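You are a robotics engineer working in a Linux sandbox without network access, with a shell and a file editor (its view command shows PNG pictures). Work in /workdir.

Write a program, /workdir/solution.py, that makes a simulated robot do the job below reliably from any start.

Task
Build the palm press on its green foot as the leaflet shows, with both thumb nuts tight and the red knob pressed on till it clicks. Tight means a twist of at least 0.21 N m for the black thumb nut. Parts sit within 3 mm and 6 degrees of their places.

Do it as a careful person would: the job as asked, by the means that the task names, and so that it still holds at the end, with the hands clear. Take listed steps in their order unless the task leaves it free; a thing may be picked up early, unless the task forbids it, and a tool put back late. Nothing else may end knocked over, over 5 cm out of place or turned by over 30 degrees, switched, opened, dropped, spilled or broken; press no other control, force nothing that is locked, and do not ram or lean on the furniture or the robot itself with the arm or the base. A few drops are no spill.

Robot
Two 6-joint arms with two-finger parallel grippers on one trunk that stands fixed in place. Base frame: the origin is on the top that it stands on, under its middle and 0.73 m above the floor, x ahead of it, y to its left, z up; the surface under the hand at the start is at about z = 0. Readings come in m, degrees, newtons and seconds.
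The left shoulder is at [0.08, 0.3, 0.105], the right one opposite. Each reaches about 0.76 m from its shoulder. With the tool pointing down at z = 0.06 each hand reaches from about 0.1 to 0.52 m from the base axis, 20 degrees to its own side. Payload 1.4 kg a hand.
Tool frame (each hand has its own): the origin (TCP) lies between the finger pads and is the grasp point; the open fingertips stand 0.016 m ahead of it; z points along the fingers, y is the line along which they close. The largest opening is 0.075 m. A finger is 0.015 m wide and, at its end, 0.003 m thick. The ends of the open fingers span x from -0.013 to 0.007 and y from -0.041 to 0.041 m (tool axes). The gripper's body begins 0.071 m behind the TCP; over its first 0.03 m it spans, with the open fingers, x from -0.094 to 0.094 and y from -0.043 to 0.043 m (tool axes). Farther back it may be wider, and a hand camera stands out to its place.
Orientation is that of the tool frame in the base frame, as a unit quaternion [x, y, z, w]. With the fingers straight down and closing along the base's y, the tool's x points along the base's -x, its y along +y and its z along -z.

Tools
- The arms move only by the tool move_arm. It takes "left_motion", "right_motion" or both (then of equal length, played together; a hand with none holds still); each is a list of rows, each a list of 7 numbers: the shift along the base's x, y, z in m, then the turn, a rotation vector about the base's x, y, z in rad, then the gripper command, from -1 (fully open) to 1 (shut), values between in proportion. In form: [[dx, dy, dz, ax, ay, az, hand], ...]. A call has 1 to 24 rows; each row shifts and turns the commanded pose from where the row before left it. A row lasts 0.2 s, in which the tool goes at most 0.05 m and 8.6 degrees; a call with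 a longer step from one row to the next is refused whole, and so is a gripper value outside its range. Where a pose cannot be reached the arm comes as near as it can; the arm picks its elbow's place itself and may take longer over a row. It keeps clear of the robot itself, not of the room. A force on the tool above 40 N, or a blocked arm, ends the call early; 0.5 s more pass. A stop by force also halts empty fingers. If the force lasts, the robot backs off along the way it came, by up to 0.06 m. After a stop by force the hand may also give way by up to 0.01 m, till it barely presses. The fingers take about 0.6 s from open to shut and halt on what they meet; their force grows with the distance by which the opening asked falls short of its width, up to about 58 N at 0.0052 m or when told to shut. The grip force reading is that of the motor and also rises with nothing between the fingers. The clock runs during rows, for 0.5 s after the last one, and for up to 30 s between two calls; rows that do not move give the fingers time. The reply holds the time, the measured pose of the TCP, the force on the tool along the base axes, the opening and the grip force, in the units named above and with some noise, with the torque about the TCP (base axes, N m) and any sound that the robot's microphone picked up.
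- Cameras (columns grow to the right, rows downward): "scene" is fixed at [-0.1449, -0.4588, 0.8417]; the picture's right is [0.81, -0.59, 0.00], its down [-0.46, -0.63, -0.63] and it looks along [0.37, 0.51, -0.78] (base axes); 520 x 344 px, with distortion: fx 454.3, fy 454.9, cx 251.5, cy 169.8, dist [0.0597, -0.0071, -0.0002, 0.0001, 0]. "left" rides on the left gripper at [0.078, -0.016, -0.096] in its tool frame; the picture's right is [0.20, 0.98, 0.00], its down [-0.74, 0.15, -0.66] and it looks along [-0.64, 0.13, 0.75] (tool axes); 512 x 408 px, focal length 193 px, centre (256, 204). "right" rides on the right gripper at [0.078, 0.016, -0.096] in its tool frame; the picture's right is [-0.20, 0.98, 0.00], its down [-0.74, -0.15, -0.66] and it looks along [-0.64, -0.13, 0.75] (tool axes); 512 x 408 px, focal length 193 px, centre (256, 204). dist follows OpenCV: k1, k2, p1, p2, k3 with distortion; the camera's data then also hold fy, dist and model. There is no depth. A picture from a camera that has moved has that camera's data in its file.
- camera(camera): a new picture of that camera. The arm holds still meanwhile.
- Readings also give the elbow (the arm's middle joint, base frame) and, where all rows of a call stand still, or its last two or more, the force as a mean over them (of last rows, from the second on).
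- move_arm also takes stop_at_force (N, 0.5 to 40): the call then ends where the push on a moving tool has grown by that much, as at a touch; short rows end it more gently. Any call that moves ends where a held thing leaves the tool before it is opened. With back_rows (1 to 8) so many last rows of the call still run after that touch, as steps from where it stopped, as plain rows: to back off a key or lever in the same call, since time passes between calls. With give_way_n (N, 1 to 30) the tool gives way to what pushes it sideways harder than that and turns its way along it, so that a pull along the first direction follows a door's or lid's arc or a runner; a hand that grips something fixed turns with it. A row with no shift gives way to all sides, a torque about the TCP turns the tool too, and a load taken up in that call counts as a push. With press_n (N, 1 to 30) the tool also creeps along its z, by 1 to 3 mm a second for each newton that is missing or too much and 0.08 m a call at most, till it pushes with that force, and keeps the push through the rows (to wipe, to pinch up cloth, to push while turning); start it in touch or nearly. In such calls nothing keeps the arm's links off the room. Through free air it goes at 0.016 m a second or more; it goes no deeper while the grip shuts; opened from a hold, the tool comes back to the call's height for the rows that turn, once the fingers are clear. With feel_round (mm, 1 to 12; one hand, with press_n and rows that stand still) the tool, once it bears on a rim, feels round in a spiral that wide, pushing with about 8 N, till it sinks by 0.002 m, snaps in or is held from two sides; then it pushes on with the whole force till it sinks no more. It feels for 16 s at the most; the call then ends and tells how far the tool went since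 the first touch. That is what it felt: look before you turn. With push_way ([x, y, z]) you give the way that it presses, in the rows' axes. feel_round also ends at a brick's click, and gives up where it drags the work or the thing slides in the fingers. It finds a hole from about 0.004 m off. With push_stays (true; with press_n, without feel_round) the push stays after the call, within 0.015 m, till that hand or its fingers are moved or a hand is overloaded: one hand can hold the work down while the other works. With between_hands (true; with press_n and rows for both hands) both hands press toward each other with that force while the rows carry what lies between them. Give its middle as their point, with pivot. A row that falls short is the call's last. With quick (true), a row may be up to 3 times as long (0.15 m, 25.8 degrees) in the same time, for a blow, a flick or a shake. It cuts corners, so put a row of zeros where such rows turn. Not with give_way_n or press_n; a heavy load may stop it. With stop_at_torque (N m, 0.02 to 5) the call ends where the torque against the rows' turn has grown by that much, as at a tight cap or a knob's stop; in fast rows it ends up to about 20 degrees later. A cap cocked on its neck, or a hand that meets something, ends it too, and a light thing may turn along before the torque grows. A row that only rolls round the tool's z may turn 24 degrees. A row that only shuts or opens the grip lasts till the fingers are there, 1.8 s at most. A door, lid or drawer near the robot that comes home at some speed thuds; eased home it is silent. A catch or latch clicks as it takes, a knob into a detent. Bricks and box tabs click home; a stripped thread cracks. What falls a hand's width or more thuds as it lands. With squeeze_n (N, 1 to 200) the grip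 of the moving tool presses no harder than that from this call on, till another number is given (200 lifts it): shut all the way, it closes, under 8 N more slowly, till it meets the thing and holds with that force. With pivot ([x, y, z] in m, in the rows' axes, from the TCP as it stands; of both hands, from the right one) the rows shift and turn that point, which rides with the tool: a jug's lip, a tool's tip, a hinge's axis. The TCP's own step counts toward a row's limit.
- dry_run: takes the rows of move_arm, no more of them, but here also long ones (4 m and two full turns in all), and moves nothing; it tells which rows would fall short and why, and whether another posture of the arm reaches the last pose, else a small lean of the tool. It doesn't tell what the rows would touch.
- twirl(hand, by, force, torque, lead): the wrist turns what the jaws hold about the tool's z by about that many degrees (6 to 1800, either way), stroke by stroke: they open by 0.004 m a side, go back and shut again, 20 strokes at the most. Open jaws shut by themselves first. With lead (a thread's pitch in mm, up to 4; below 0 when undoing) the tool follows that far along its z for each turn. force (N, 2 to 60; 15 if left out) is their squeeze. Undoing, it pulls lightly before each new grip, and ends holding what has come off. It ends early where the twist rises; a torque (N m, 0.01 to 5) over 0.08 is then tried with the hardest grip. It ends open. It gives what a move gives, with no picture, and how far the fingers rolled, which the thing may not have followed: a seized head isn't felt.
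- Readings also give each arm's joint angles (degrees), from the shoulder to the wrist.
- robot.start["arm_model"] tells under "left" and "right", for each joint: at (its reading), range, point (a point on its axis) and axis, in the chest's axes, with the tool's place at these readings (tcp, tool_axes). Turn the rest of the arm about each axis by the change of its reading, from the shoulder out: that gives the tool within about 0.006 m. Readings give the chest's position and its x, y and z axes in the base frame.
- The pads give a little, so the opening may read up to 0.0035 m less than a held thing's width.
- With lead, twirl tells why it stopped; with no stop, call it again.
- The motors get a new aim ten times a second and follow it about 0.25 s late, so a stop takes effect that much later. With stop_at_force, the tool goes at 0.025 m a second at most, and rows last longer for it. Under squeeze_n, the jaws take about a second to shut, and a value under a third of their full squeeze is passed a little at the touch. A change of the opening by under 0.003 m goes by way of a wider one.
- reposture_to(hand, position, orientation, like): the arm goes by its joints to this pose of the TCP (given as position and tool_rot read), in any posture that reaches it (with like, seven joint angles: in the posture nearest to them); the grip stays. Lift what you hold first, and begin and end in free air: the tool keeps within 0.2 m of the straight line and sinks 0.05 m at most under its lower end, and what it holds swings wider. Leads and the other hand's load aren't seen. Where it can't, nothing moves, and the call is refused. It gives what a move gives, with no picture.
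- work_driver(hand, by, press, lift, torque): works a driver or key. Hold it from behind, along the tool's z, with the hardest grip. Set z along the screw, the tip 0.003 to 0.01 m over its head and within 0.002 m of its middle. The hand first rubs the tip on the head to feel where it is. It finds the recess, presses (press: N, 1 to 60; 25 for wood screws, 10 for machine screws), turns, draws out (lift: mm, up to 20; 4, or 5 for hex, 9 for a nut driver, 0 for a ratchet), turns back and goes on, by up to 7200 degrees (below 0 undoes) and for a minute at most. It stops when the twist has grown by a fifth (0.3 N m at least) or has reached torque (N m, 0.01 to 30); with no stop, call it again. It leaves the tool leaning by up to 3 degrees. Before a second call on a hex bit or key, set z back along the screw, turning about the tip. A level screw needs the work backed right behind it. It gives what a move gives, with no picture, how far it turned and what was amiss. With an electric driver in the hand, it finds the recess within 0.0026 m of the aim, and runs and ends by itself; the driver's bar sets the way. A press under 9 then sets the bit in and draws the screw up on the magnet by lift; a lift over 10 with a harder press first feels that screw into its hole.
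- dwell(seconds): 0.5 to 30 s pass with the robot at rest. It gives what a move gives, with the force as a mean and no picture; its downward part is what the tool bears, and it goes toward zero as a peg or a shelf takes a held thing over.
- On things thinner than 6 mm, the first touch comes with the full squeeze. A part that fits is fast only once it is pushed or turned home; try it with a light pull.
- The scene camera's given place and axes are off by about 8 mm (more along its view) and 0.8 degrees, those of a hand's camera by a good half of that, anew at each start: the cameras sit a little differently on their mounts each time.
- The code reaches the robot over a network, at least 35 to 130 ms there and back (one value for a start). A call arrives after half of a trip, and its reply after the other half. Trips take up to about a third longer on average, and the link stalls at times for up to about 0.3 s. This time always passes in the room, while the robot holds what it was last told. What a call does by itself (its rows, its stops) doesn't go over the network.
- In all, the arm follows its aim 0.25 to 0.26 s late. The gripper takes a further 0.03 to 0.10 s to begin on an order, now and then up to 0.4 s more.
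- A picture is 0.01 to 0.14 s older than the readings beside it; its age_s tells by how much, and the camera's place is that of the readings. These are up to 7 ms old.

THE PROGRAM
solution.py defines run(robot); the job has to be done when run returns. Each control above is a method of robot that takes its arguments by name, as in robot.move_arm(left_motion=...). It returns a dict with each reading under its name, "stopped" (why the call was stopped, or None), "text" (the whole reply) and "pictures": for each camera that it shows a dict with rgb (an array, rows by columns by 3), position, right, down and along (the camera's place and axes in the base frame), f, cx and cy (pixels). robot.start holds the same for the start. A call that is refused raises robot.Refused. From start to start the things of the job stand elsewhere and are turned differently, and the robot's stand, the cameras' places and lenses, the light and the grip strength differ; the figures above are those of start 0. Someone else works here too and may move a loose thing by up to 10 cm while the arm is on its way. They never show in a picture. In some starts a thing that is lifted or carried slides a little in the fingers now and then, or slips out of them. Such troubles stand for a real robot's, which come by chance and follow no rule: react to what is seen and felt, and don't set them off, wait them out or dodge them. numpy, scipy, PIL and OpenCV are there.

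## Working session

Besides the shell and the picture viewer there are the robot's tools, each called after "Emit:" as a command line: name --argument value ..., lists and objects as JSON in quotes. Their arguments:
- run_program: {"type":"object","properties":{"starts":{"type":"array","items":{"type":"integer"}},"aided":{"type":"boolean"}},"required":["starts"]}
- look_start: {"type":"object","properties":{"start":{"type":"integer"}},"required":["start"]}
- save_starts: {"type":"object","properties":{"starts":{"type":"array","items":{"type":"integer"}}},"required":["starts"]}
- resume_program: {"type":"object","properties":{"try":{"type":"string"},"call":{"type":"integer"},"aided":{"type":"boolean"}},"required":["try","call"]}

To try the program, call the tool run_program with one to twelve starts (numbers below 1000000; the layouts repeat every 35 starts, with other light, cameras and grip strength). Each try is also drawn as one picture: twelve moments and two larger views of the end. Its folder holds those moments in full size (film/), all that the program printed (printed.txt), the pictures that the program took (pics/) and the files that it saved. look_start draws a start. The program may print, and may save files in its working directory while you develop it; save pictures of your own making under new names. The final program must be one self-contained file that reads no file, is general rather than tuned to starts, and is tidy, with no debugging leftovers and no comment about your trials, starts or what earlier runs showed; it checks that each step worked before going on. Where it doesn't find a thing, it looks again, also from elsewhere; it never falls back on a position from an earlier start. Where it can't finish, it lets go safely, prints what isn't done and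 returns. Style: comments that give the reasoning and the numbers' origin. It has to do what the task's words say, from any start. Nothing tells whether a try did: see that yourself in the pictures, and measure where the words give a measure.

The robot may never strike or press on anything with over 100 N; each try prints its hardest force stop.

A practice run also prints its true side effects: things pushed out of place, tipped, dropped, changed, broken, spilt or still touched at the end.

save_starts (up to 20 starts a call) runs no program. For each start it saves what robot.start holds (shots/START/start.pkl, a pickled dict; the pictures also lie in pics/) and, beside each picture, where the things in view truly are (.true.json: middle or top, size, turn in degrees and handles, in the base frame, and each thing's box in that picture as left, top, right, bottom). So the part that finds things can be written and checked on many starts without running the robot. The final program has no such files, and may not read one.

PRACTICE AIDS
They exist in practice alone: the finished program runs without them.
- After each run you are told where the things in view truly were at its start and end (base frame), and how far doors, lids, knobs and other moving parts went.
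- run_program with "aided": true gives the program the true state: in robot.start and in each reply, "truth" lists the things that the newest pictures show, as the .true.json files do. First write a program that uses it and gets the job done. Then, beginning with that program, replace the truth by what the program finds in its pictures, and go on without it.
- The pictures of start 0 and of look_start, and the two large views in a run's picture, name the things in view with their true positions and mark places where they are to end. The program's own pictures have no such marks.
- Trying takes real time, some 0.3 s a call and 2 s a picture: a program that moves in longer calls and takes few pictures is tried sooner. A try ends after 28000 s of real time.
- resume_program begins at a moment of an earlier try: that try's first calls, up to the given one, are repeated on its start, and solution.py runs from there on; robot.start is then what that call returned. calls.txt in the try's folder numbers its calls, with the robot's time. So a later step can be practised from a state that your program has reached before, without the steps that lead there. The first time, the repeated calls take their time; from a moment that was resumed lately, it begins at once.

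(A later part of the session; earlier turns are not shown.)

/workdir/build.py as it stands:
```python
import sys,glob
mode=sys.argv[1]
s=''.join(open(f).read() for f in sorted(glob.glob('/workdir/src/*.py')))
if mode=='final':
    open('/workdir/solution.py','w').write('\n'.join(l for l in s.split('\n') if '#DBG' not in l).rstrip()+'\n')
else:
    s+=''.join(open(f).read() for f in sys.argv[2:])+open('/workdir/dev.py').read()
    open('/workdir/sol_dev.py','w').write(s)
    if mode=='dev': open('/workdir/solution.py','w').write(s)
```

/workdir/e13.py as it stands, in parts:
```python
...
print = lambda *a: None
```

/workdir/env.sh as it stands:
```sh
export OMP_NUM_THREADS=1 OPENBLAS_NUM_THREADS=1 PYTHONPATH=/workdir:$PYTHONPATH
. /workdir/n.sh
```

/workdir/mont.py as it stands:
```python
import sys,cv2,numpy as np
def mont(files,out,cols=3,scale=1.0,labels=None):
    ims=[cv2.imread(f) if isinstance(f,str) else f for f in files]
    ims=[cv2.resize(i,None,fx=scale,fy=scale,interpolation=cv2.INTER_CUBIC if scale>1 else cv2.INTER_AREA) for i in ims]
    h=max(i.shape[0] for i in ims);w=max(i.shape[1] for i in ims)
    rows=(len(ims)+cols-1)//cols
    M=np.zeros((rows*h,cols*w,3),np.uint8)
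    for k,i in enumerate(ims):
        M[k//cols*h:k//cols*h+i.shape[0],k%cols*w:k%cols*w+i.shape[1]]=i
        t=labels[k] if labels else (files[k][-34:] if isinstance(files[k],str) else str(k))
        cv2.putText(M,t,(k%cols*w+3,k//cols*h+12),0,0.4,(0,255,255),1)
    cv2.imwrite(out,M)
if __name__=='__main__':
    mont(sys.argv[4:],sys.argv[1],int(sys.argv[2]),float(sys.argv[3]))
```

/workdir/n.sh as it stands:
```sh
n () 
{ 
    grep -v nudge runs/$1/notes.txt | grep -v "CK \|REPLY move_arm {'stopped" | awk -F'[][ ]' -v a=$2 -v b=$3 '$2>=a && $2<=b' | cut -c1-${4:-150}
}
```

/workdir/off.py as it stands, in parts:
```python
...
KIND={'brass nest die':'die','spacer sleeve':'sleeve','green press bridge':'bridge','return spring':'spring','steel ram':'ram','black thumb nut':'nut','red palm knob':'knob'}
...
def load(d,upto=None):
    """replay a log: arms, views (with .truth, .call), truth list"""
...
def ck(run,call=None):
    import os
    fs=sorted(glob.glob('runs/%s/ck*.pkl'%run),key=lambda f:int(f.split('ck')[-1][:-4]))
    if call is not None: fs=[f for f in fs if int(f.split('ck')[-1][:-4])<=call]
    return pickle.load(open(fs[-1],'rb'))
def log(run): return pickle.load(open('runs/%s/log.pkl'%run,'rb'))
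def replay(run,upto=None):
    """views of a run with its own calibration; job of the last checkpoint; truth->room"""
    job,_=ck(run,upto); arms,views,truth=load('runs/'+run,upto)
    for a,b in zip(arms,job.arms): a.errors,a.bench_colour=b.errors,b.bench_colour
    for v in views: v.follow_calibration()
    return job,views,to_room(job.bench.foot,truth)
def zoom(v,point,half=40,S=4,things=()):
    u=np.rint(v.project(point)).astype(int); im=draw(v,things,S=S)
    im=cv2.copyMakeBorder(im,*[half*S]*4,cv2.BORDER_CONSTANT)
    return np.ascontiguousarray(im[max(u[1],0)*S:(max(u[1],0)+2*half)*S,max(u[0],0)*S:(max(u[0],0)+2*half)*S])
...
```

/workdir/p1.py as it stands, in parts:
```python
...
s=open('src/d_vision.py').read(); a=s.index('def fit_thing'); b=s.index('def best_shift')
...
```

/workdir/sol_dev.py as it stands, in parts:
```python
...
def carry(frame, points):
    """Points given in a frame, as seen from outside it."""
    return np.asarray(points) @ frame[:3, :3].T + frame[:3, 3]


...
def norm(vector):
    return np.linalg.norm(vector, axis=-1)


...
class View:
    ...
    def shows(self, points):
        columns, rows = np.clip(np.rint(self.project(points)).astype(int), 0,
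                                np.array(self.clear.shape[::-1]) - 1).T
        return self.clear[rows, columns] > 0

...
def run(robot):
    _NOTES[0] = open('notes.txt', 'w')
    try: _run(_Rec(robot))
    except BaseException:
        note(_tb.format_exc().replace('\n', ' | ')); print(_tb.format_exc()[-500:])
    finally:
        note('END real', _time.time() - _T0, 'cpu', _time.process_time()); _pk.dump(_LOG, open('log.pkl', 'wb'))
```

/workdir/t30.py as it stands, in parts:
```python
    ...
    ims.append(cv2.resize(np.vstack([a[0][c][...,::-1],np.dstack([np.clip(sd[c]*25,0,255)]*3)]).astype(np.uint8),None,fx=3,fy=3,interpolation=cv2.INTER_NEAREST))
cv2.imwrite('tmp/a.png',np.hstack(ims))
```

```bash
cd /workdir && cat src/g_motion* src/h_grasp*
```

```text
# ---------------------------------------------------------------- moving about

# The parts' weights, from the force reading with and without them.
WEIGHTS = {"die": 0.75, "sleeve": 0.5, "bridge": 1.1, "nut": 0.1, "spring": 0.05, "ram": 1.2,
           "knob": 0.2}


def reachable_near(arm, tool):
    """Joints for a pose. Where the wrist or the reach run out, the tool swings outward: about
    the TCP or, close to the base, where the hand would meet the upper arm, about the wrist.
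    """
    across = np.cross(carry(tool, -WRIST_TO_TCP) - arm.base, UP)
    pivot = carry(tool, -WRIST_TO_TCP * ramp(norm(across), 0.24, 0.16))
    for swing in DEG * np.arange(0, 60, 2):
        joints = arm.joints_for(pose(pivot, turn(across / norm(across) * swing))
                                @ pose(-pivot) @ tool)
        if joints[3] <= HIGHEST[3] and joints[2] >= 28 * DEG:
            break
    return np.clip(joints, LOWEST, HIGHEST)


def straight(arm, start, end, spacing=0.02, swing=7 * DEG):
    """Joint angles along a straight line between two poses."""
    change = step_between(start, end)
    count = int(max(norm(change[:3]) / spacing, norm(change[3:]) / swing)) + 1
    return [reachable_near(arm, blend(start, end, (i + 1) / count)) for i in range(count)]


def sweep(arm, start, end):
    """Poses that lead from one to another round the arm's base, about a row apart.

    The hand turns about the vertical, so that what it carries stays upright, and it turns
    the way round that the roll joint allows.
    """
    offsets = np.array([tool[:3, 3] - arm.base for tool in (start, end)])
    polar = np.c_[norm(offsets[:, :2]), np.arctan2(offsets[:, 1], offsets[:, 0]), offsets[:, 2]]
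    by_joints = (reachable_near(arm, end) - reachable_near(arm, start))[[0, 5]].sum()
    spin = np.arctan2(end[1, 1], end[0, 1]) - np.arctan2(start[1, 1], start[0, 1])
    spin += 2 * np.pi * np.round((by_joints - spin) / (2 * np.pi))
    rest = turn_of(start[:3, :3].T @ turn(-spin * UP) @ end[:3, :3])
    count = int(max(norm(offsets[1] - offsets[0]) / 0.03, np.hypot(spin, norm(rest)) / (7 * DEG)))
    shares = np.linspace(0, 1, count + 2)[1:]
    return [pose(arm.base + (out * np.cos(bearing), out * np.sin(bearing), up),
                 turn(share * spin * UP) @ start[:3, :3] @ turn(share * rest))
            for share, (out, bearing, up) in zip(shares, np.linspace(*polar, count + 2)[1:])]


def route(arm, stops, height, least_height=None):
    """Joint angles that lead up, along some stops at a height, and down to the last of them.

    Given the least height for any pose, the route rises and sinks once, and no more than it must.
    """
    tops = [raised(tool, max(0, height - tool[2, 3])) for tool in stops]
    tools = tops[:1] + [tool for pair in zip(tops, tops[1:]) for tool in sweep(arm, *pair)]
    if least_height:
        needs = maximum_filter1d([least_height(tool) for tool in tools], 3)
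        needs = np.minimum(np.maximum.accumulate(needs), np.maximum.accumulate(needs[::-1])[::-1])
        tools = [raised(tool, need - tool[2, 3]) for tool, need in zip(tools, needs)]
    tools = [stops[0], *tools, stops[-1]]
    return [joints for pair in zip(tools, tools[1:]) if not np.allclose(*pair)
            for joints in straight(arm, *pair, 0.02 if arm.held else 0.04, 7.5 * DEG)]


def point_slopes(arm, joints, point):
    """How a point of the tool frame shifts with each joint's turn."""
    tool, points, ways = chain(arm.base, joints + arm.errors[0])
    return np.cross(ways, carry(tool, point) - points).T


def drive(arm, path, rest=0, learn=False, push=0.0):
    """Take the joints along a path, each aim lying ahead by what its friction holds back.

    Two rows of rest let the lag die away. In free air, what is then still missing can be
    learnt for the next move. A further strain bears the load, and presses down by a push.
    """
    passed = turned_at = arm.joints
    sides, aims = np.zeros(6), []
    upward = (WEIGHTS[arm.held.kind] if arm.held else 0) - push
    for joints in path + path[-1:] * rest:
        moving = abs(joints - passed) > 0.04 * DEG
        new_sides = np.where(moving, np.sign(joints - passed), sides)
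        turned_at = np.where(new_sides != sides, passed, turned_at)
        passed, sides = np.where(moving, joints, passed), new_sides
        strain = upward * point_slopes(arm, joints, PAD)[2] / STIFFNESS
        aims.append(joints + arm.lead(joints, sides) + strain)
    arm.target = path[-1]
    arm.send(arm.rows_through(aims))
    if learn:  # joints move in jerks of about 0.3 degrees, so shorter moves tell nothing
        missing = np.clip(arm.target - arm.joints, -0.5 * DEG, 0.5 * DEG)
        missing *= abs(passed - turned_at) > 0.35 * DEG
        arm.trims += 0.3 * missing * [sides > 0, sides < 0]


def glide(arm, tool, speed=0.05, **options):
    """Go straight to a pose, at a speed in m/s."""
    drive(arm, straight(arm, arm.tool_for(arm.joints), tool, 0.2 * speed, 3 * DEG), **options)


def home_in(arm, point, place, within):
    """Nudge a point of the tool frame to a place; its height counts least.

    Each joint that moves adds its own jerk, so as few as possible do: the wrist's two light
    ones (with a level hand, the elbow for its pitch), and the shoulder only for the height.
    """
    weights = np.array([1, 1, 0.3])
    for count in range(12):
        miss = place - carry(arm.tool, point)
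        if norm(miss * weights) < within + 0.06 * MM * count:
            note('homed', count, miss / MM)  #DBG
            return
        if miss[2] < -7 * MM or count > 2 and norm(miss) > 6 * MM:
            break  # friction explains no such miss; the hand rests on something
        slopes, change = point_slopes(arm, arm.joints, point), np.zeros(6)
        used = [1, 3 if abs(slopes[2, 3]) < 0.75 * norm(slopes[:, 3]) else 2, 4]
        if abs(np.linalg.solve(slopes[:, used], miss)[0] * slopes[2, 1]) < MM:
            used = used[1:]
        change[used] = np.linalg.pinv(weights[:, None] * slopes[:, used]) @ (weights * miss)
        change = np.clip(change, -2 * DEG, 2 * DEG) * (abs(change) > 0.07 * DEG)
        drive(arm, [arm.joints + change], rest=2, learn=True)
        note('  nudge', miss / MM, change / DEG, (arm.target - arm.joints) / DEG)  #DBG
    note('not homed', miss / MM, arm.trims / DEG)  #DBG
    if norm(place - carry(arm.tool, point)) > 3.5 * MM:
        raise Failed(f"the {arm.name} hand does not get where it is sent")


def set_opening(arm, opening, rows=3, **options):
    arm.grip = float(np.clip(1 - 2 * opening / WIDEST, -1, 1))
    arm.send([arm.aim] * rows, **options)


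def link_gap(bench, arm, joints, *but):
    """How near the wrist and the forearm, some 35 mm in radius, come to anything."""
    elbow, pitch, swing = carry(arm.stand(arm.errors), chain(arm.base, joints + arm.errors[0])[1][2:5])
    points = np.vstack([np.linspace(elbow, pitch, 12), np.linspace(pitch, swing, 4)])
    return bench.distance(points, *but).min() - 35 * MM


def clearance(bench, arm, joints):
    """How near the arm, its hand and its load would come to anything at these joint angles."""
    points = hand_surface(round(arm.opening, 2))
    if arm.held:
        points = np.vstack([points, carry(arm.in_hand, arm.held.hull)])
    return min(bench.distance(carry(arm.tool_for(joints), points), arm.held).min(),
               link_gap(bench, arm, joints, arm.held))


def at_middle(arm, tool):
    """The tool's pose swung round the arm's base to the open space between mast and leaflet."""
    bearing = -30 * DEG * arm.side
    swing = bearing - np.arctan2(*(tool[:3, 3] - arm.base)[1::-1])
    place = arm.base * (1, 1, 0) + turn(bearing * UP) @ [0.23, 0, 0]
    return pose(place, turn(swing * UP) @ tool[:3, :3])


def safety(bench, arm, path):
    """The share of the wanted clearance that a path keeps: 20 mm, or less near a tight end."""
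    gaps = np.array([clearance(bench, arm, joints) for joints in path])
    places = np.array([chain(arm.base, joints)[0][:2, 3] for joints in path])
    wanted = np.minimum(0.02, np.minimum(*(gaps[end] - MM + 0.2 * norm(places - places[end])
                                           for end in (0, -1))))
    return 1 - (np.maximum(wanted - gaps, 0) / np.maximum(wanted, 4 * MM)).max()


def guard_allows(arm, tool):
    """Whether the robot lets the arm come down into a pose, with some play for homing in.

    If not, the pose is barred. Should it still be the best there is, less play has to do.
    """
    joints = arm.joints_for(tool)
    play = 12 * MM / (1 + arm.failures_at(joints))
    around = [reachable_near(arm, pose(play * (turn(angle * UP)[0] - 0.4 * UP)) @ tool)
              for angle in DEG * np.arange(0, 360, 60)]
    if arm.can_follow(route(arm, [arm.goal, at_middle(arm, tool), tool], 0.17), around):
        return True
    arm.barred += 2 * [joints]
    note('guard refuses', tool[:3, 3], play / MM)  #DBG
    return False


def way_out(bench, arm):
    """The least level shift that gets the load out from under the robot's ledges."""
    ledges, lifted = Thing("ledges", pose()), raised(arm.goal, 7 * MM)
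    load = carry(lifted @ arm.in_hand, arm.held.hull)
    for far, angle in itertools.product(MM * np.arange(0, 61, 10), DEG * np.arange(0, 360, 30)):
        shift = far * turn(angle * UP)[0]
        if ledges.distance(load + shift).min() > 0:
            path = straight(arm, lifted, pose(shift) @ lifted)
            if not far or clearance(bench, arm, path[-1]) > 2 * MM and arm.can_follow(path):
                return shift
    return 0 * UP


def find_way(bench, arm, end):
    """A path to a pose: direct if that is clear, else higher or by the middle.

    The empty hand goes over everything. A part is carried low, where a fall does least harm.
    """
    start = arm.goal
    if norm((end - start)[:2, 3]) < 10 * MM and norm(turn_of(inverse(start) @ end)) < 15 * DEG:
        return straight(arm, start, end, 0.01)
    load = carry(arm.in_hand, arm.held.hull) if arm.held else np.zeros((1, 3))
    hanging = max(-(load @ np.array([start[2, :3], end[2, :3]]).T).min(), 16 * MM)
    over_all = hanging + 0.025 + max(thing.top for thing in bench.things(arm.held))

    def least_height(tool):
        for height in np.arange(hanging + 0.045, over_all, 0.015):  # holders are 38 mm high
            if clearance(bench, arm, reachable_near(arm, raised(tool, height - tool[2, 3]))) > 0.021:
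                return height
        return over_all

    levels = [(over_all + more, None) for more in (0, 0.05, 0.1)]
    if arm.held:
        levels.insert(0, (over_all, least_height))
    best = 0.3, None
    for level, detour in itertools.product(levels, (False, True)):
        middles = [at_middle(arm, tool) for tool in (start, end) if detour]
        path = route(arm, [start, *middles, end], *level)
        share = safety(bench, arm, [arm.target] + path)
        if share > best[0] and arm.can_follow(path):
            best = share, path
            if share > 0.8:
                break
    note('travel', arm.name, end[:3, 3], 'safety', best[0], len(best[1] or []), levels.index(level), detour)  #DBG
    return best[1]


def travel(bench, arm, end, **options):
    way = find_way(bench, arm, end)
    if way is None:
        raise Failed(f"the {arm.name} arm has no clear way")
    drive(arm, way, **options)


# ---------------------------------------------------------------- choosing a grasp

Handling = collections.namedtuple("Handling", "width heights home entry approach")
Hold = collections.namedtuple("Hold", "in_hand width")
Grasp = collections.namedtuple("Grasp", "merit part arm hold lift put")

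# For each part in mm: its width where it is gripped; heights on it for the pads, best first;
# and the heights of its underside where it belongs, where it meets its seat on the way down,
# and where it is clear of all that stands round the seat.
HANDLING = {kind: Handling(*(MM * np.array(size) for size in sizes)) for kind, sizes in {
    "die": (26, [23, 12, 4], 10, 18, 25),
    "sleeve": (22, [50, 66, 76], 18, 123, 130),
    "bridge": (36, [13.5, 16], 93, 123, 130),
    "nut": (30, [15, 18, 11, 0], 116.5, 123, 130),
    "spring": (23, [19, 29], 109, 117, 124),
    "ram": (28, [86], 57, 117, 146),
    "knob": (42, [21, 26, 17], 147, 158, 165)}.items()}
BRIDGE_HOLDS = MM * np.array([0, -25, 25, -50, 50])  # along its length
SPARE, RELEASE = 14 * MM, 8 * MM  # the opening beyond a part's width, to take it and to let go
# At about 15 degrees the pads lie under the wrist, which then bears a push best.
BEST_TILT = 15 * DEG
# Tilts at which a part may be let go on the bench, best first. Squat ones right themselves.
STOPOVER_TILTS = {"die": [[0], [15, 30], [78, 90, 102, 114]], "nut": [[0], [12, 24], [82, 93, 104]],
                  "knob": [[0], [14], [60, 75], [90, 100]], "spring": [[0], [10, 20], [90]],
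                  "sleeve": [[0], [90]], "ram": [[0], [84]], "bridge": [[0], [90]]}
STROKE_STEP = 7.5 * DEG  # what one row turns a nut by


def holding(spot, tilt):
    """A part's pose in the tool frame. The hand tilts about the line between the pads."""
    axes = hand_axes(0, tilt)
    return inverse(pose(spot - axes @ PAD, axes))


def possible_holds(part, squared):
    """Ways to hold a part, each with a liking from 0 to 1, best first."""
    sizes, tilts = HANDLING[part.kind], DEG * np.arange(-40, 61, 10)
    spots = BRIDGE_HOLDS if part.kind == "bridge" else [0]
    by_faces = Hold(pose(axes=np.eye(3)[[1, 2, 0]]) @ pose(-part.height / 2 * UP),
                    round(part.height, 3))
    if part.kind == "bridge" and not part.upright:  # it is righted by way of standing on an end
        return [(1, Hold(holding(0 * UP, tilt * DEG) @ middle, width))
                for middle, width in (Hold(pose(-8 * MM * UP), sizes.width), by_faces)
                for tilt in range(5, 360, 10) if 30 < tilt % 90 < 60]
    if not part.upright:
        fallen = np.arccos(np.clip(part.frame[2, 2], -1, 1))
        tilts = {round((way * fallen + tilt + np.pi) % (2 * np.pi) - np.pi, 3)
                 for way in (-1, 1) for tilt in DEG * np.arange(-42, 61, 6)}
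        spots = (-4 * MM, 4 * MM)  # above the axis, for the fingertips to clear the bench
    holds = [((1 - 0.12 * rank - 6 * abs(x)) * (0.3 + 0.7 * np.exp(-abs(tilt - BEST_TILT) / 3)),
              Hold(holding([x, 0, height], tilt), sizes.width))
             for rank, height in enumerate(sizes.heights) for tilt in tilts for x in spots]
    if part.kind == "bridge" and not squared:  # its round bushing can be taken from any side
        holds += [(0.6, Hold(spun(holding(26.5 * MM * UP, tilt * DEG), heading * DEG), 18 * MM))
                  for tilt in (0, 10, -10) for heading in range(30, 151, 20)]
    if part.kind in ("die", "nut") and not (squared or part.looks_round):
        # One that has rolled against something can still be taken by its flat faces.
        holds += [(0.6, Hold(holding(4 * MM * UP, tilt * DEG) @ by_faces.in_hand, by_faces.width))
                  for tilt in (15, 0, -15, 30)]
    return sorted(holds, key=lambda each: -each[0])


def look_alikes(part, frame):
    """The poses of a part that cannot be told from this one."""
    if part.kind == "bridge":
        return [frame, spun(frame, np.pi)]
    if abs(frame[2, 2]) > 0.9:
        return [spun(frame, angle * DEG) for angle in range(0, 360, 10)]
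    # Of a lying part's turns, only two keep the fingers level.
    frames = [spun(frame, np.arctan2(frame[2, 1], frame[2, 0]) + half) for half in (0, np.pi)]
    return frames + [part.upended(each) for each in frames if part.kind in ("sleeve", "spring")]


@functools.lru_cache(maxsize=None)
def hand_round(width, spare):
    """Points on the hand, open round a part and shut on it, and their distance from the pads."""
    shut = hand_surface(width)
    points = np.vstack([hand_surface(width + spare),
                        shut[(shut[:, 2] < -15 * MM) & (shut[:, 2] > -58 * MM)]])
    return points, norm(points - PAD)


def hand_room(bench, part, tool, width, spare):
    """The room for the hand at a part: 0 is none, 1 is ample.

    Errors of angle count the more, the farther a point of the hand is from the pads.
    """
    hand, far = hand_round(width, spare)
    gaps = bench.distance(carry(tool, hand), part)
    return ((gaps - 0.5 * MM - 0.02 * far) / (2.5 * MM + 0.09 * far)).min()


def best_pose(bench, arm, part, frames, hold, rise, spare, least):
    """Of some poses, the best to hold a part in, and up to a height above it.

    Returns (merit, pose). A merit of 1 means ample room for hand and joints; what does not
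    beat the least one is passed over.
    """
    hand, options = hand_round(hold.width, spare)[0], []
    for frame in frames:
        tool = frame @ inverse(hold.in_hand)
        if (hand @ tool[2, :3]).min() + tool[2, 3] < 0:
            continue
        past_top = (part.hull @ frame[2, :3]).max() + frame[2, 3] + 0.02 - tool[2, 3]
        low, high = arm.joints_for(tool), arm.joints_for(raised(tool, max(rise, past_top)))
        reach = min(spare_angle(low), spare_angle(high)) / (6 * DEG) + 0.2
        ease = 1 - 0.03 * abs(low[5]) - 0.1 * abs(low[4])
        failures = arm.failures_at(low)
        options.append((min(reach, ease) * 0.3 ** failures * (failures < 7), frame, tool, low))
    best = 0, None
    for bound, frame, tool, low in sorted(options, key=lambda option: -option[0]):
        if bound <= max(best[0], least):
            break
        room = hand_room(bench, part, tool, hold.width, spare)
        if room > 0:
            room = min(room, link_gap(bench, arm, low, part) / 0.02)
        merit = bound * min(1, np.tanh(1.5 * room) / 0.9)
        if merit > max(best[0], least):
            best = merit, frame
    return best


def choose_grasp(bench, arms, part, goals, rise, squared=False):
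    """The grasp that best serves both to lift a part and to lower it into one of some poses."""
    best = Grasp(0, part, None, None, None, None)
    for (liking, hold), arm in itertools.product(possible_holds(part, squared), arms):
        if liking <= best.merit:
            break
        up, lift = best_pose(bench, arm, part, look_alikes(part, part.frame), hold, 0.03,
                             SPARE, best.merit / liking)
        if up:
            down, put = best_pose(bench, arm, part, goals, hold, rise, RELEASE,
                                  best.merit / liking / up)
            if down:
                best = Grasp(liking * up * down, part, arm, hold, lift, put)
    return best


def grasp_for_seat(bench, arms, part, seat):
    sizes = HANDLING[part.kind]
    return choose_grasp(bench, arms, part, look_alikes(part, seat), sizes.approach - sizes.home,
                        squared=True)


def grasp_for_stopover(bench, arms, part):
    """A grasp to stand a part on open bench. If a fallen one can't be, it is laid there."""
    for tilts in STOPOVER_TILTS[part.kind]:
        grasp = choose_grasp(bench, arms, part, bench.stopovers(part, arms, tilts), 0.03)
        if grasp.merit or part.upright:
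            break
    return grasp


def own_move(bench, arms, parts, seat):
    """The best move of one of the parts toward a seat, its worth, and whether it ends there."""
    direct = max((grasp_for_seat(bench, arms, part, seat) for part in parts),
                 key=lambda grasp: grasp.merit)
    part, frame = direct.part, direct.part.frame
    share = 0.2 if part.kind == "ram" else 0.5  # a detour is a risk, the more with the tall ram
    if direct.merit < share / 2:
        grasp = grasp_for_stopover(bench, arms, part)
        worth = share * grasp.merit
        if worth > direct.merit and part.upright:
            part.frame = grasp.put
            worth = min(worth, share * grasp_for_seat(bench, arms, part, seat).merit)
            part.frame = frame
        if worth > direct.merit:
            return grasp, worth, False
    return direct, direct.merit, True


def next_grasp(bench, arms, parts, seat):
    """What to move next to get one of the parts onto its seat, and whether it goes right there.

    If no grasp serves well at both ends, the part or one in its way is first set down elsewhere.
    """
    best, worth, direct = own_move(bench, arms, parts, seat)
    ends = np.array([best.part.place[:2], seat[:2, 3]])
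    away = {part: norm(part.place[:2] - ends).min() for part in bench.loose()}
    for other in sorted(away, key=away.get)[1:]:
        if worth > 0.15 or away[other] > 0.18:
            break
        grasp, frame = grasp_for_stopover(bench, arms, other), other.frame
        share = 0.2 if other.kind == "ram" else 0.5
        if share * grasp.merit > worth:
            other.frame = grasp.put
            then = share * min(grasp.merit, own_move(bench, arms, parts, seat)[1])
            other.frame = frame
            if then > worth:
                best, worth, direct = grasp, then, False
    if worth == 0:
        raise Hopeless(f"no hand can get at the {parts[0].kind}")
    return best, direct


def press_would_hide(bench, arms, part):
    """Whether a part that is at hand now would be hard to get at beside the finished press."""
    def ease():
        return choose_grasp(bench, arms, part, look_alikes(part, part.frame), 0.03).merit

    bench.fixed.append(Thing("press", bench.foot.frame))
    later = ease()
    bench.fixed.pop()
    return later < 0.15 and ease() > max(3 * later, 0.08)


def choose_stroke(bench, arms, nut, sinking):
    """The arm and the tool's poses for the longest clockwise stroke about a nut's axis."""
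    best, sizes = (0, None, []), HANDLING["nut"]
    for arm, tilt in itertools.product(arms, DEG * np.arange(0, 31, 5)):
        def possible(tool, arm=arm):
            joints = arm.joints_for(tool)
            return (spare_angle(joints) > 0 and link_gap(bench, arm, joints) > 0.015
                    and hand_room(bench, nut, raised(tool, -sinking), sizes.width, SPARE) > 0.25)

        bearing = np.arctan2(*(nut.place - arm.base)[1::-1])
        on_nut = inverse(holding(sizes.heights[0] * UP, tilt))
        tools = [spun(pose(nut.place), bearing - count * STROKE_STEP) @ on_nut
                 for count in range(-18, 19)]
        for good, stroke in itertools.groupby(tools, possible):
            stroke = list(stroke)
            merit = good * len(stroke) * (1 - tilt)  # an upright hand has more pad on the nut
            if merit > best[0]:
                best = merit, arm, stroke
    return best[1:]
```

```bash
cd /workdir && cat src/c_arm*; cat t6.py; cat t17.py
```

```text
# ---------------------------------------------------------------- the arms

# Link lengths as robot.start["arm_model"] gives them. Joints here: yaw, shoulder, elbow,
# wrist pitch, wrist swing and roll, signed alike for both arms. The limits keep some
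# degrees from the stops.
UPPER_ARM, FOREARM, WRIST = 0.264, np.array([0.245, 0, 0.06]), 0.074
SHOULDER_AHEAD, WRIST_TO_TCP = 0.02, np.array([0.044, 0, 0.1662])
LOWEST = DEG * np.array([-145, -85, 5, -85, -85, -110])
HIGHEST = DEG * np.array([145, 115, 172, 85, 85, 110])
FINGERS_DOWN = hand_axes(0, 0)

# A joint is a spring (N m per rad) toward its aim and sticks till that is some tenths of a
# degree away. These values were fitted to the readings after small steps.
STIFFNESS = np.array([80, 80, 80, 10, 10, 10])
FRICTION = DEG * np.array([0.39, 0.45, 0.82, 0.68, 0.73, 0.6])
FRICTION_PER_LOAD = DEG * np.array([0, 0.09, 0, 0, 0, 0])

# What lies between the readings and the truth, as 5 rows of 6: joint zero errors, the
# camera's error on its mount, the error of the arm's base, flex (rad per N m) and play.
# Typical values and spreads are from calibrating this type of arm on the foot.
USUAL_ERRORS = np.array([np.zeros(6), np.zeros(6), [0, 0, 0, 0, -1.2 * DEG, 0],
                         DEG * np.array([0, 0.045, 0.06, 0.27, 0.4, 0.15]),
                         DEG * np.array([0.18, 0.05, 0.03, 0.02, 0.05, 0.05])])
ERROR_SPREADS = np.array([DEG * np.array([3, 0.6, 0.6, 2, 2, 4]),
                          [6 * MM] * 3 + [0.4 * DEG] * 3,
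                          [25 * MM, 25 * MM, 5 * MM, 0.3 * DEG, 0.5 * DEG, 0.3 * DEG],
                          DEG * np.array([0.001, 0.015, 0.03, 0.07, 0.1, 0.1]),
                          DEG * np.array([0.03, 0.02, 0.02, 0.02, 0.02, 0.02])])


def chain(base, joints):
    """The tool's pose, and a point on each joint's axis with that axis."""
    links = [([0, 0, 0], 2, 0), ([SHOULDER_AHEAD, 0, 0], 1, 0), (UPPER_ARM * UP, 1, np.pi / 2),
             (FOREARM, 1, np.pi / 2), (-WRIST * UP, 0, 0), ([0, 0, 0], 2, 0)]
    place, axes, points, ways = base, np.eye(3), [], []
    for (link, axis, straight), angle in zip(links, joints):
        place = place + axes @ link
        points.append(place)
        ways.append(axes[:, axis])
        axes = axes @ turn(np.eye(3)[axis] * (angle - straight))
    axes = axes @ FINGERS_DOWN
    return pose(place + axes @ WRIST_TO_TCP, axes), np.array(points), np.array(ways)


def jacobian(base, joints):
    """Shift of the TCP and turn of the tool for each joint's turn."""
    tool, points, ways = chain(base, joints)
    return np.c_[np.cross(ways, tool[:3, 3] - points), ways].T


def unchain(base, tool):
    """The elbow-up joint angles for a pose; one too far away gets a straight elbow."""
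    wrist = carry(tool, -WRIST_TO_TCP) - base
    yaw = np.arctan2(wrist[1], wrist[0])
    rest = turn(-yaw * UP) @ tool[:3, :3] @ FINGERS_DOWN
    pitch = np.arctan2(rest[0, 2], rest[2, 2])
    out = np.hypot(*wrist[:2]) - SHOULDER_AHEAD + WRIST * np.sin(pitch)
    up = wrist[2] + WRIST * np.cos(pitch)
    fore = norm(FOREARM)
    cos = (out ** 2 + up ** 2 - UPPER_ARM ** 2 - fore ** 2) / (2 * UPPER_ARM * fore)
    bend = np.arccos(np.clip(cos, -1, 1))
    shoulder = np.arctan2(out, up) - np.arctan2(fore * np.sin(bend),
                                                UPPER_ARM + fore * np.cos(bend))
    elbow = bend + np.arctan2(FOREARM[2], FOREARM[0])
    return np.array([yaw, shoulder, elbow, pitch + np.pi - shoulder - elbow,
                     -np.arcsin(np.clip(rest[1, 2], -1, 1)), np.arctan2(rest[1, 0], rest[1, 1])])


def spare_angle(joints):
    """How far the joints are from their limits; the elbow is kept from going straight."""
    return min((joints - LOWEST).min(), (HIGHEST - joints).min(), joints[2] - 28 * DEG)


def weight_torques(base, joints):
    """The arm's own weight on each joint; the masses are rough, the fitted flex scales them."""
    tool, points, ways = chain(base, joints)
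    masses = np.array([0, 1.5, 1.0, 0.47, 0.4, 0.7])
    middles = np.vstack([(points[:4] + points[1:5]) / 2,
                         points[4] + np.array([[0, 0, 0.02], [0.008, 0, 0.08]]) @ tool[:3, :3].T])
    moments = np.array([masses[i:] @ (middles[i:] - points[i]) for i in range(6)])
    return 9.81 * (ways[:, 1] * moments[:, 0] - ways[:, 0] * moments[:, 1])


class Arm:
    """One arm: its readings, its calibration and the aim that its motors were last given."""

    def __init__(self, robot, name):
        self.robot, self.name = robot, name
        self.side = 1 if name == "left" else -1
        self.base = np.array([0.06, 0.3 * self.side, 0.105])
        self.errors = USUAL_ERRORS.copy()
        self.take_reading(robot.start)
        self.aim = self.target = self.joints  # what the motors are told, and what is meant
        self.trims = np.zeros((2, 6))  # learnt additions to the lead, for turning either way
        self.grip = -1.0
        self.heard = ""
        self.barred = []  # joint angles at which a try has failed
        self.grasp = self.in_hand = None  # how a part was taken, and its pose in the tool frame
        self.given_mount = inverse(chain(self.base, self.joints)[0]) @ camera_pose(
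            robot.start["pictures"][name])

    def take_reading(self, reply):
        """Joint angles come in steps of 0.1 degree; the TCP's reading (0.1 mm) sharpens them."""
        self.reply = reply
        yaw, shoulder, _, elbow, pitch, swing, roll = reply[self.name + "_joint angles"]
        joints = DEG * np.array([-self.side * yaw, shoulder, elbow, pitch,
                                 self.side * (swing - 90), self.side * roll])
        miss = reply[self.name + "_position"] - chain(self.base, joints)[0][:3, 3]
        slopes = jacobian(self.base, joints)[:3]
        trust = (0.12 * MM / (0.04 * DEG)) ** 2
        self.joints = joints + slopes.T @ np.linalg.solve(slopes @ slopes.T + trust * np.eye(3),
                                                          miss)
        self.opening = reply[self.name + "_gripper_width"]

    def mirrored(self, joints):
        return joints * (self.side, 1, 1, 1, self.side, self.side)

    def posture(self):
        """All that the true pose depends on: joints, their load, and the side of their play."""
        return (self.joints, weight_torques(self.base, self.joints),
                np.tanh((self.aim - self.joints) / (0.23 * DEG)))

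    def stand(self, errors):
        return pose(self.base) @ step(errors[2]) @ pose(-self.base)

    def tool_at(self, posture, errors):
        joints, load, side = posture
        true_joints = joints + errors[0] + errors[3] * load - errors[4] * side
        return self.stand(errors) @ chain(self.base, true_joints)[0]

    def mount(self, errors):
        return self.given_mount @ step(errors[1])

    @property
    def tool(self):
        """Where the tool truly is in the room."""
        return self.tool_at(self.posture(), self.errors)

    def tool_for(self, joints):
        """Where the tool truly is at these joint readings."""
        return self.tool_at((joints, weight_torques(self.base, joints), 0), self.errors)

    @property
    def goal(self):
        """The pose that the tool is meant to have."""
        return self.tool_for(self.target)

    def lead(self, joints, sides):
        """How far beyond the joints the aim has to lie to turn them these ways (1, 0 or -1)."""
        friction = FRICTION + FRICTION_PER_LOAD * abs(weight_torques(self.base, joints))
        return sides * friction + (self.trims * [1 + sides, 1 - sides]).mean(0)

    def joints_for(self, tool):
        """The joint readings at which the tool truly has this pose."""
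        joints = unchain(self.base, inverse(self.stand(self.errors)) @ tool)
        return joints - self.errors[0] - self.errors[3] * weight_torques(self.base, joints)

    def motion(self, aims):
        """The argument of move_arm or dry_run that gives the motors one aim per row.

        The robot takes shifts to 0.1 mm; rounding the places first keeps that from adding up.
        """
        tools = [chain(self.base, aim)[0] for aim in [self.aim, *aims]]
        return {self.name + "_motion": [
            np.r_[after[:3, 3].round(4) - before[:3, 3].round(4), turn_of(after @ inverse(before)),
                  self.grip].tolist() for before, after in zip(tools, tools[1:])]}

    def can_follow(self, path, then=()):
        """Whether the robot's guard against meeting itself lets the arm take this path."""
        thinned = path[::-(len(path) // (24 - len(then)) + 1)][::-1]
        return "fall short" not in self.robot.dry_run(**self.motion([*thinned, *then]))["text"]

    def send(self, aims, **options):
        """Play the aims. Whatever ends a call early also sets the aim to where the arm is."""
        for first in range(0, len(aims), 24):
            batch = aims[first:first + 24]
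            self.take_reading(self.robot.move_arm(**self.motion(batch), **options))
            self.aim = batch[-1]
            self.heard += self.reply.get("heard") or ""
            if self.reply["stopped"] or "out of reach" in self.reply["text"]:
                self.aim = self.target = self.joints
                raise Failed(f"{self.name} arm: {self.reply['stopped'] or 'out of reach'}")

    def rows_through(self, corners):
        """Aims from corner to corner in joint space, within a row's 50 mm and 8.6 degrees."""
        aims = [self.aim]
        for corner in np.clip(corners, LOWEST - 2 * DEG, HIGHEST + 2 * DEG):
            start, change = aims[-1], corner - aims[-1]
            speeds = np.array([jacobian(self.base, start + share * change) @ change
                               for share in np.linspace(0, 1, 5)])
            need = max(norm(speeds[:, :3]).max() / 0.046, norm(speeds[:, 3:]).max() / (8 * DEG))
            count = int(need) + 1
            aims += [start + change * (i + 1) / count for i in range(count)]
        return aims[1:]

    def restate_aim(self, joints):
        """Rows are relative; this absolute move makes the motors' aim known."""
        tool = chain(self.base, joints)[0]
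        with contextlib.suppress(self.robot.Refused):  # close to the robot's body it declines
            self.take_reading(self.robot.reposture_to(
                hand=self.name, position=tool[:3, 3].tolist(),
                orientation=Rotation.from_matrix(tool[:3, :3]).as_quat().tolist(),
                like=self.reply[self.name + "_joint angles"]))
            self.aim = self.target = joints

    @property
    def held(self):
        return self.grasp and self.grasp.part

    def failures_at(self, joints):
        return sum(abs(joints - barred).max() < 12 * DEG for barred in self.barred)

    def grips(self, width):
        """Whether the shut fingers stand at a width, less what the pads give."""
        return abs(self.opening + 1.5 * MM - width) < 3 * MM

    def look(self):
        return View(self, self.robot.camera(camera=self.name)["pictures"][self.name])


from off import *
sol_dev.note=lambda *a:None
def show(g): return '%s%3.0f'%(g.part.kind[:2],100*g.merit)+('%s%.0f/%.0f'%(g.arm.name[0],carry(inverse(g.hold.in_hand),PAD)[2]/MM,np.arcsin(g.hold.in_hand[2,0])/DEG) if 0<g.merit<.6 else '')
for s in sys.argv[1:]:
  arms,b=pickle.load(open('tmp/B%s.pkl'%s,'rb')); renew(b); out=[]; t0=time.time()
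  for p in b.parts:
    if p.kind in('nut','spring','ram','knob') and press_would_hide(b,arms,p):
        g=grasp_for_stopover(b,arms,p); out.append('EARLY '+show(g))
        if g.merit: p.frame=g.put; out[-1]+=str((p.place[:2]/MM).round())
  for kind,along in STEPS:
    z=HANDLING[kind]; seat=b.foot.frame@pose([along,0,z.home])
    for i in range(4):
        try: g,d=next_grasp(b,arms,[p for p in b.loose() if p.kind==kind],seat)
        except Hopeless as e: out.append('FAIL '+kind); p=[p for p in b.loose() if p.kind==kind][0]; break
        p=g.part; p.frame=g.put
        if g.merit<.6 or not d: out.append(show(g)+('' if d else '>'+str((p.place[:2]/MM).round())))
        if d: break
    p.frame=seat;p.fitted=True
    if kind=='nut':
        p.frame=raised(seat,-.0075)
  print(s,'%.0fs'%(time.time()-t0),'|'.join(out),flush=True)
from off import *
N=[]; sol_dev.note=lambda *a:N.append(a)
for s in map(int,sys.argv[1:]):
    arms,views,foot,truth=pickle.load(open('tmp/S%d.pkl'%s,'rb')); foot=Thing('foot',foot.frame); T=to_room(foot,truth)
    b=Bench(views,foot); b.find_missing(views,False); out=[]
    for p in b.parts:
        f=p.frame if p.frame is not None else p.hints[0] if p.hints else pose()
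        e=min([norm(carry(T,t['centre'])[:2]-f[:2,3]) for t in truth if KIND.get(t['name'])==p.kind]+[1])
        if e>.003 or p.frame is None: out.append('%s %s %.0f'%(p.kind,'hint' if p.frame is None else 'ERR',e/MM))
    if out or abs(b.wall-foot.place[1]+.61)>.008: print(s,out,'wall %.3f'%(b.wall-foot.place[1]))
    for p in b.missing(): p.frame=pose([*carry(T,[t for t in truth if KIND.get(t['name'])==p.kind][0]['centre'])[:2],0])
    for a in arms: a.barred=[]; a.__dict__.pop('held',0); a.grasp=None
    pickle.dump((arms,b),open('tmp/B%d.pkl'%s,'wb'))
```

```bash
cd /workdir && . ./env.sh && python3 build.py x && ls tmp | grep -c '^S' && (time python3 t17.py $(ls tmp | grep '^S[0-9]*.pkl' | sed 's/S//;s/.pkl//' | sort -n)) 2>&1 | tail -20
```

```text
36
0 ['spring ERR 3'] wall -0.608
14 ['spring hint 1'] wall -0.609
23 ['spring hint 1'] wall -0.605
30 ['ram hint 0'] wall -0.611
31 ['spring hint 2'] wall -0.614

real	7m47.771s
user	7m55.782s
sys	0m5.458s
```

```bash
cd /workdir && cat n.sh; ls runs | tail -30 | tr '\n' ' '; cat t59.py | head -40
```

```text
n () 
{ 
    grep -v nudge runs/$1/notes.txt | grep -v "CK \|REPLY move_arm {'stopped" | awk -F'[][ ]' -v a=$2 -v b=$3 '$2>=a && $2<=b' | cut -c1-${4:-150}
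}
032_start78 032_start79 032_start80 032_start81 033_start79 034_start108 034_start110 034_start114 034_start82 034_start83 034_start88 034_start90 034_start91 034_start92 034_start93 034_start95 034_start97 035_start0 036_start117 036_start118 036_start119 036_start120 036_start121 036_start122 036_start123 036_start124 036_start125 036_start126 036_start127 036_start130 from off import *
src=open('/tmp/g_old.py').read(); ns=dict(vars(sol_dev)); exec(src[src.index('def reachable_near'):src.index('def straight')],ns); old=ns['reachable_near']
arms,b=pickle.load(open('tmp/B3.pkl','rb')); a=arms[0]; rng=np.random.default_rng(1); R={0:[],1:[]}
while len(R[0])<1200:
    r=rng.uniform(.1,.55); be=rng.uniform(-1.5,1); T=pose(a.base*(1,1,0)+(r*np.cos(be),r*np.sin(be),rng.uniform(.01,.16)),hand_axes(rng.uniform(0,7),rng.uniform(-40,60)*DEG))
    j=a.joints_for(T)
    if spare_angle(j)<0 or spare_angle(a.joints_for(raised(T,.03)))<0: continue
    U=raised(T,rng.uniform(.04,.12))
    if spare_angle(a.joints_for(U))>0: continue
    for k,f in enumerate((old,reachable_near)):
        V=a.tool_for(f(a,U)); R[k].append([norm((V-U)[:2,3])/MM,(U-V)[2,3]/MM,norm(turn_of(V@inverse(U)))/DEG])
for k in R: print(np.percentile(R[k],[50,90,99,100],axis=0).T.round())
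```

```bash
cd /workdir && . ./env.sh && (python3 t6.py $(seq 0 34) > tmp/t6.out 2>&1 &) ; for r in 117 121 126 130; do echo == $r; grep -n "FORCED\|HOPELESS\|sighted" runs/036_start$r/notes.txt | tail -6 | cut -c1-160; done
```

```text
== 117
109:[225 358s] FORCED DROP sleeve [0.297 0.166 0.046]
115:[243 385s] sighted sleeve [0.294 0.165 0.037] 1.000 0.379 0.510
180:[339 519s] FORCED DROP nut [ 0.324 -0.144  0.141]
187:[357 545s] sighted nut [ 0.322 -0.146  0.007] 1.000 0.428 0.448
243:[428 654s] FORCED DROP spring [ 0.43  -0.277  0.059]
322:[753 1576s] HOPELESS the spring is nowhere to be seen
== 121
22:[93 129s] sighted sleeve [0.335 0.266 0.038] 1.000 0.321 0.399
23:[93 129s] sighted spring [ 0.15  -0.2    0.014] 1.000 0.258 0.472
53:[134 210s] FORCED DROP sleeve [ 0.214 -0.047  0.148]
61:[154 239s] sighted sleeve [ 0.213 -0.047  0.056] 1.000 0.389 0.347
191:[321 469s] FORCED DROP spring [ 0.187 -0.149  0.134]
271:[653 1399s] HOPELESS the spring is nowhere to be seen
== 126
221:[210 316s] sighted sleeve [0.404 0.075 0.038] 1.000 0.434 0.345
291:[259 391s] FORCED DROP bridge [ 0.17  -0.083  0.043]
310:[278 419s] sighted bridge [ 0.165 -0.087  0.012] -1.000 0.313 0.374
527:[419 633s] FORCED DROP spring [ 0.333 -0.056  0.122]
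671:[597 1109s] sighted spring [ 0.347 -0.043  0.011] -0.000 0.223 0.286
672:[597 1109s] HOPELESS no hand can get at the spring
== 130
182:[538 926s] sighted bridge [0.151 0.023 0.012] 1.000 0.532 0.378
270:[649 1072s] FORCED DROP spring [0.358 0.223 0.088]
277:[668 1099s] sighted spring [0.356 0.223 0.014] 1.000 0.191 0.367
313:[729 1187s] sighted spring [0.271 0.161 0.124] 1.000 0.245 0.400
314:[729 1187s] sighted ram [0.486 0.039 0.011] 0.099 0.216 0.296
316:[729 1187s] HOPELESS no hand can get at the ram
```

```bash
cd /workdir && . ./env.sh && cat > t60.py <<'EOF'
# collect search episodes: bench at the trouble checkpoint + search views + truth
from off import *
import re,os
os.makedirs('tmp/E',exist_ok=True)
for d in sorted(glob.glob('runs/032_*')+glob.glob('runs/036_*')):
    run=d[5:]; txt=open(d+'/notes.txt').read().split('\n')
    drops=[(int(l[1:].split()[0]),l.split()[4]) for l in txt if 'FORCED DROP' in l]
    if not drops: continue
    job,views,T=replay(run); L=log(run)
    for c,kind in drops:
        ends=[int(l[1:].split()[0]) for l in txt if l and l[0]=='[' and int(l[1:].split()[0])>c and ('] grasp' in l or 'HOPELESS' in l or 'END real' in l or 'CK done' in l)]
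        e=ends[0]
        tr=[int(l[1:].split()[0]) for l in txt if 'CK trouble' in l and c<=int(l[1:].split()[0])<=e]
        if not tr: continue
        j,_=ck(run,tr[0]); vs=[v for v in views if tr[0]<v.call<=e]
        if not vs: continue
        truth=[t for v in vs for t in v.truth or [] if KIND.get(t['name'])==kind]
        for v in vs: v.truth=None
        for a in {v.arm for v in vs}: a.robot=None; a.reply=None
        pickle.dump((j.bench,vs,kind,truth,T),open('tmp/E/%s_%d.pkl'%(run.replace('_start','_'),c),'wb'))
        if len(vs)>9: print(run,c,kind,len(vs),truth and (carry(T,truth[-1]['centre']).round(3),truth[-1].get('tilt')))
EOF
python3 t60.py 2>&1 | tail -40; ls tmp/E | wc -l; du -sh tmp/E
```

```text
032_start71 105 die 16 (array([0.235, 0.109, 0.026]), 51)
032_start71 837 ram 239 (array([0.287, 0.037, 0.051]), 0)
032_start73 558 knob 12 (array([0.442, 0.255, 0.018]), 58)
032_start75 490 spring 15 (array([ 0.256, -0.085,  0.011]), 90)
032_start77 106 die 15 (array([ 0.277, -0.514,  0.013]), 90)
036_start117 428 spring 66 (array([ 0.43 , -0.277,  0.008]), 0)
036_start118 598 spring 15 (array([0.434, 0.067, 0.023]), 180)
036_start121 321 spring 65 (array([ 0.029, -0.16 ,  0.011]), 90)
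036_start126 419 spring 36 (array([ 0.355, -0.044,  0.011]), 90)
036_start130 121 die 66 (array([0.709, 0.531, 0.013]), 90)
112
1.3G	tmp/E
```

```bash
cd /workdir && . ./env.sh && cat > t61.py <<'EOF'
from off import *
sol_dev.note=lambda *a:None
ims=[]
for name in sys.argv[1:]:
    b,vs,kind,truth,T=pickle.load(open('tmp/E/%s.pkl'%name,'rb'))
    c=carry(T,truth[-1]['centre'])
    vs2=sorted([v for v in vs if v.shows(c[None])[0]],key=lambda v:norm(v.eye-c))[:6]
    print(name,[ (vs.index(v),round(norm(v.eye-c),2)) for v in vs2])
    row=[zoom(v,c,30,4) for v in vs2]; row+=[row[0]*0]*(6-len(row)); ims.append(np.hstack(row))
cv2.imwrite('tmp/a.png',np.vstack(ims))
EOF
python3 t61.py 036_117_428 036_121_321 036_126_419 036_118_598 032_75_490
```

```text
036_117_428 [(5, np.float64(0.26)), (2, np.float64(0.26)), (3, np.float64(0.27)), (0, np.float64(0.29)), (4, np.float64(0.3)), (11, np.float64(0.31))]
036_121_321 [(21, np.float64(0.26)), (1, np.float64(0.26)), (28, np.float64(0.28)), (18, np.float64(0.29)), (37, np.float64(0.3)), (23, np.float64(0.3))]
036_126_419 [(2, np.float64(0.22)), (1, np.float64(0.26)), (16, np.float64(0.29)), (3, np.float64(0.3)), (5, np.float64(0.31)), (8, np.float64(0.33))]
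036_118_598 [(0, np.float64(0.25)), (14, np.float64(0.25)), (4, np.float64(0.26)), (12, np.float64(0.27)), (3, np.float64(0.29)), (2, np.float64(0.33))]
032_75_490 [(3, np.float64(0.24)), (12, np.float64(0.24)), (5, np.float64(0.25)), (14, np.float64(0.25)), (10, np.float64(0.26)), (13, np.float64(0.26))]
```

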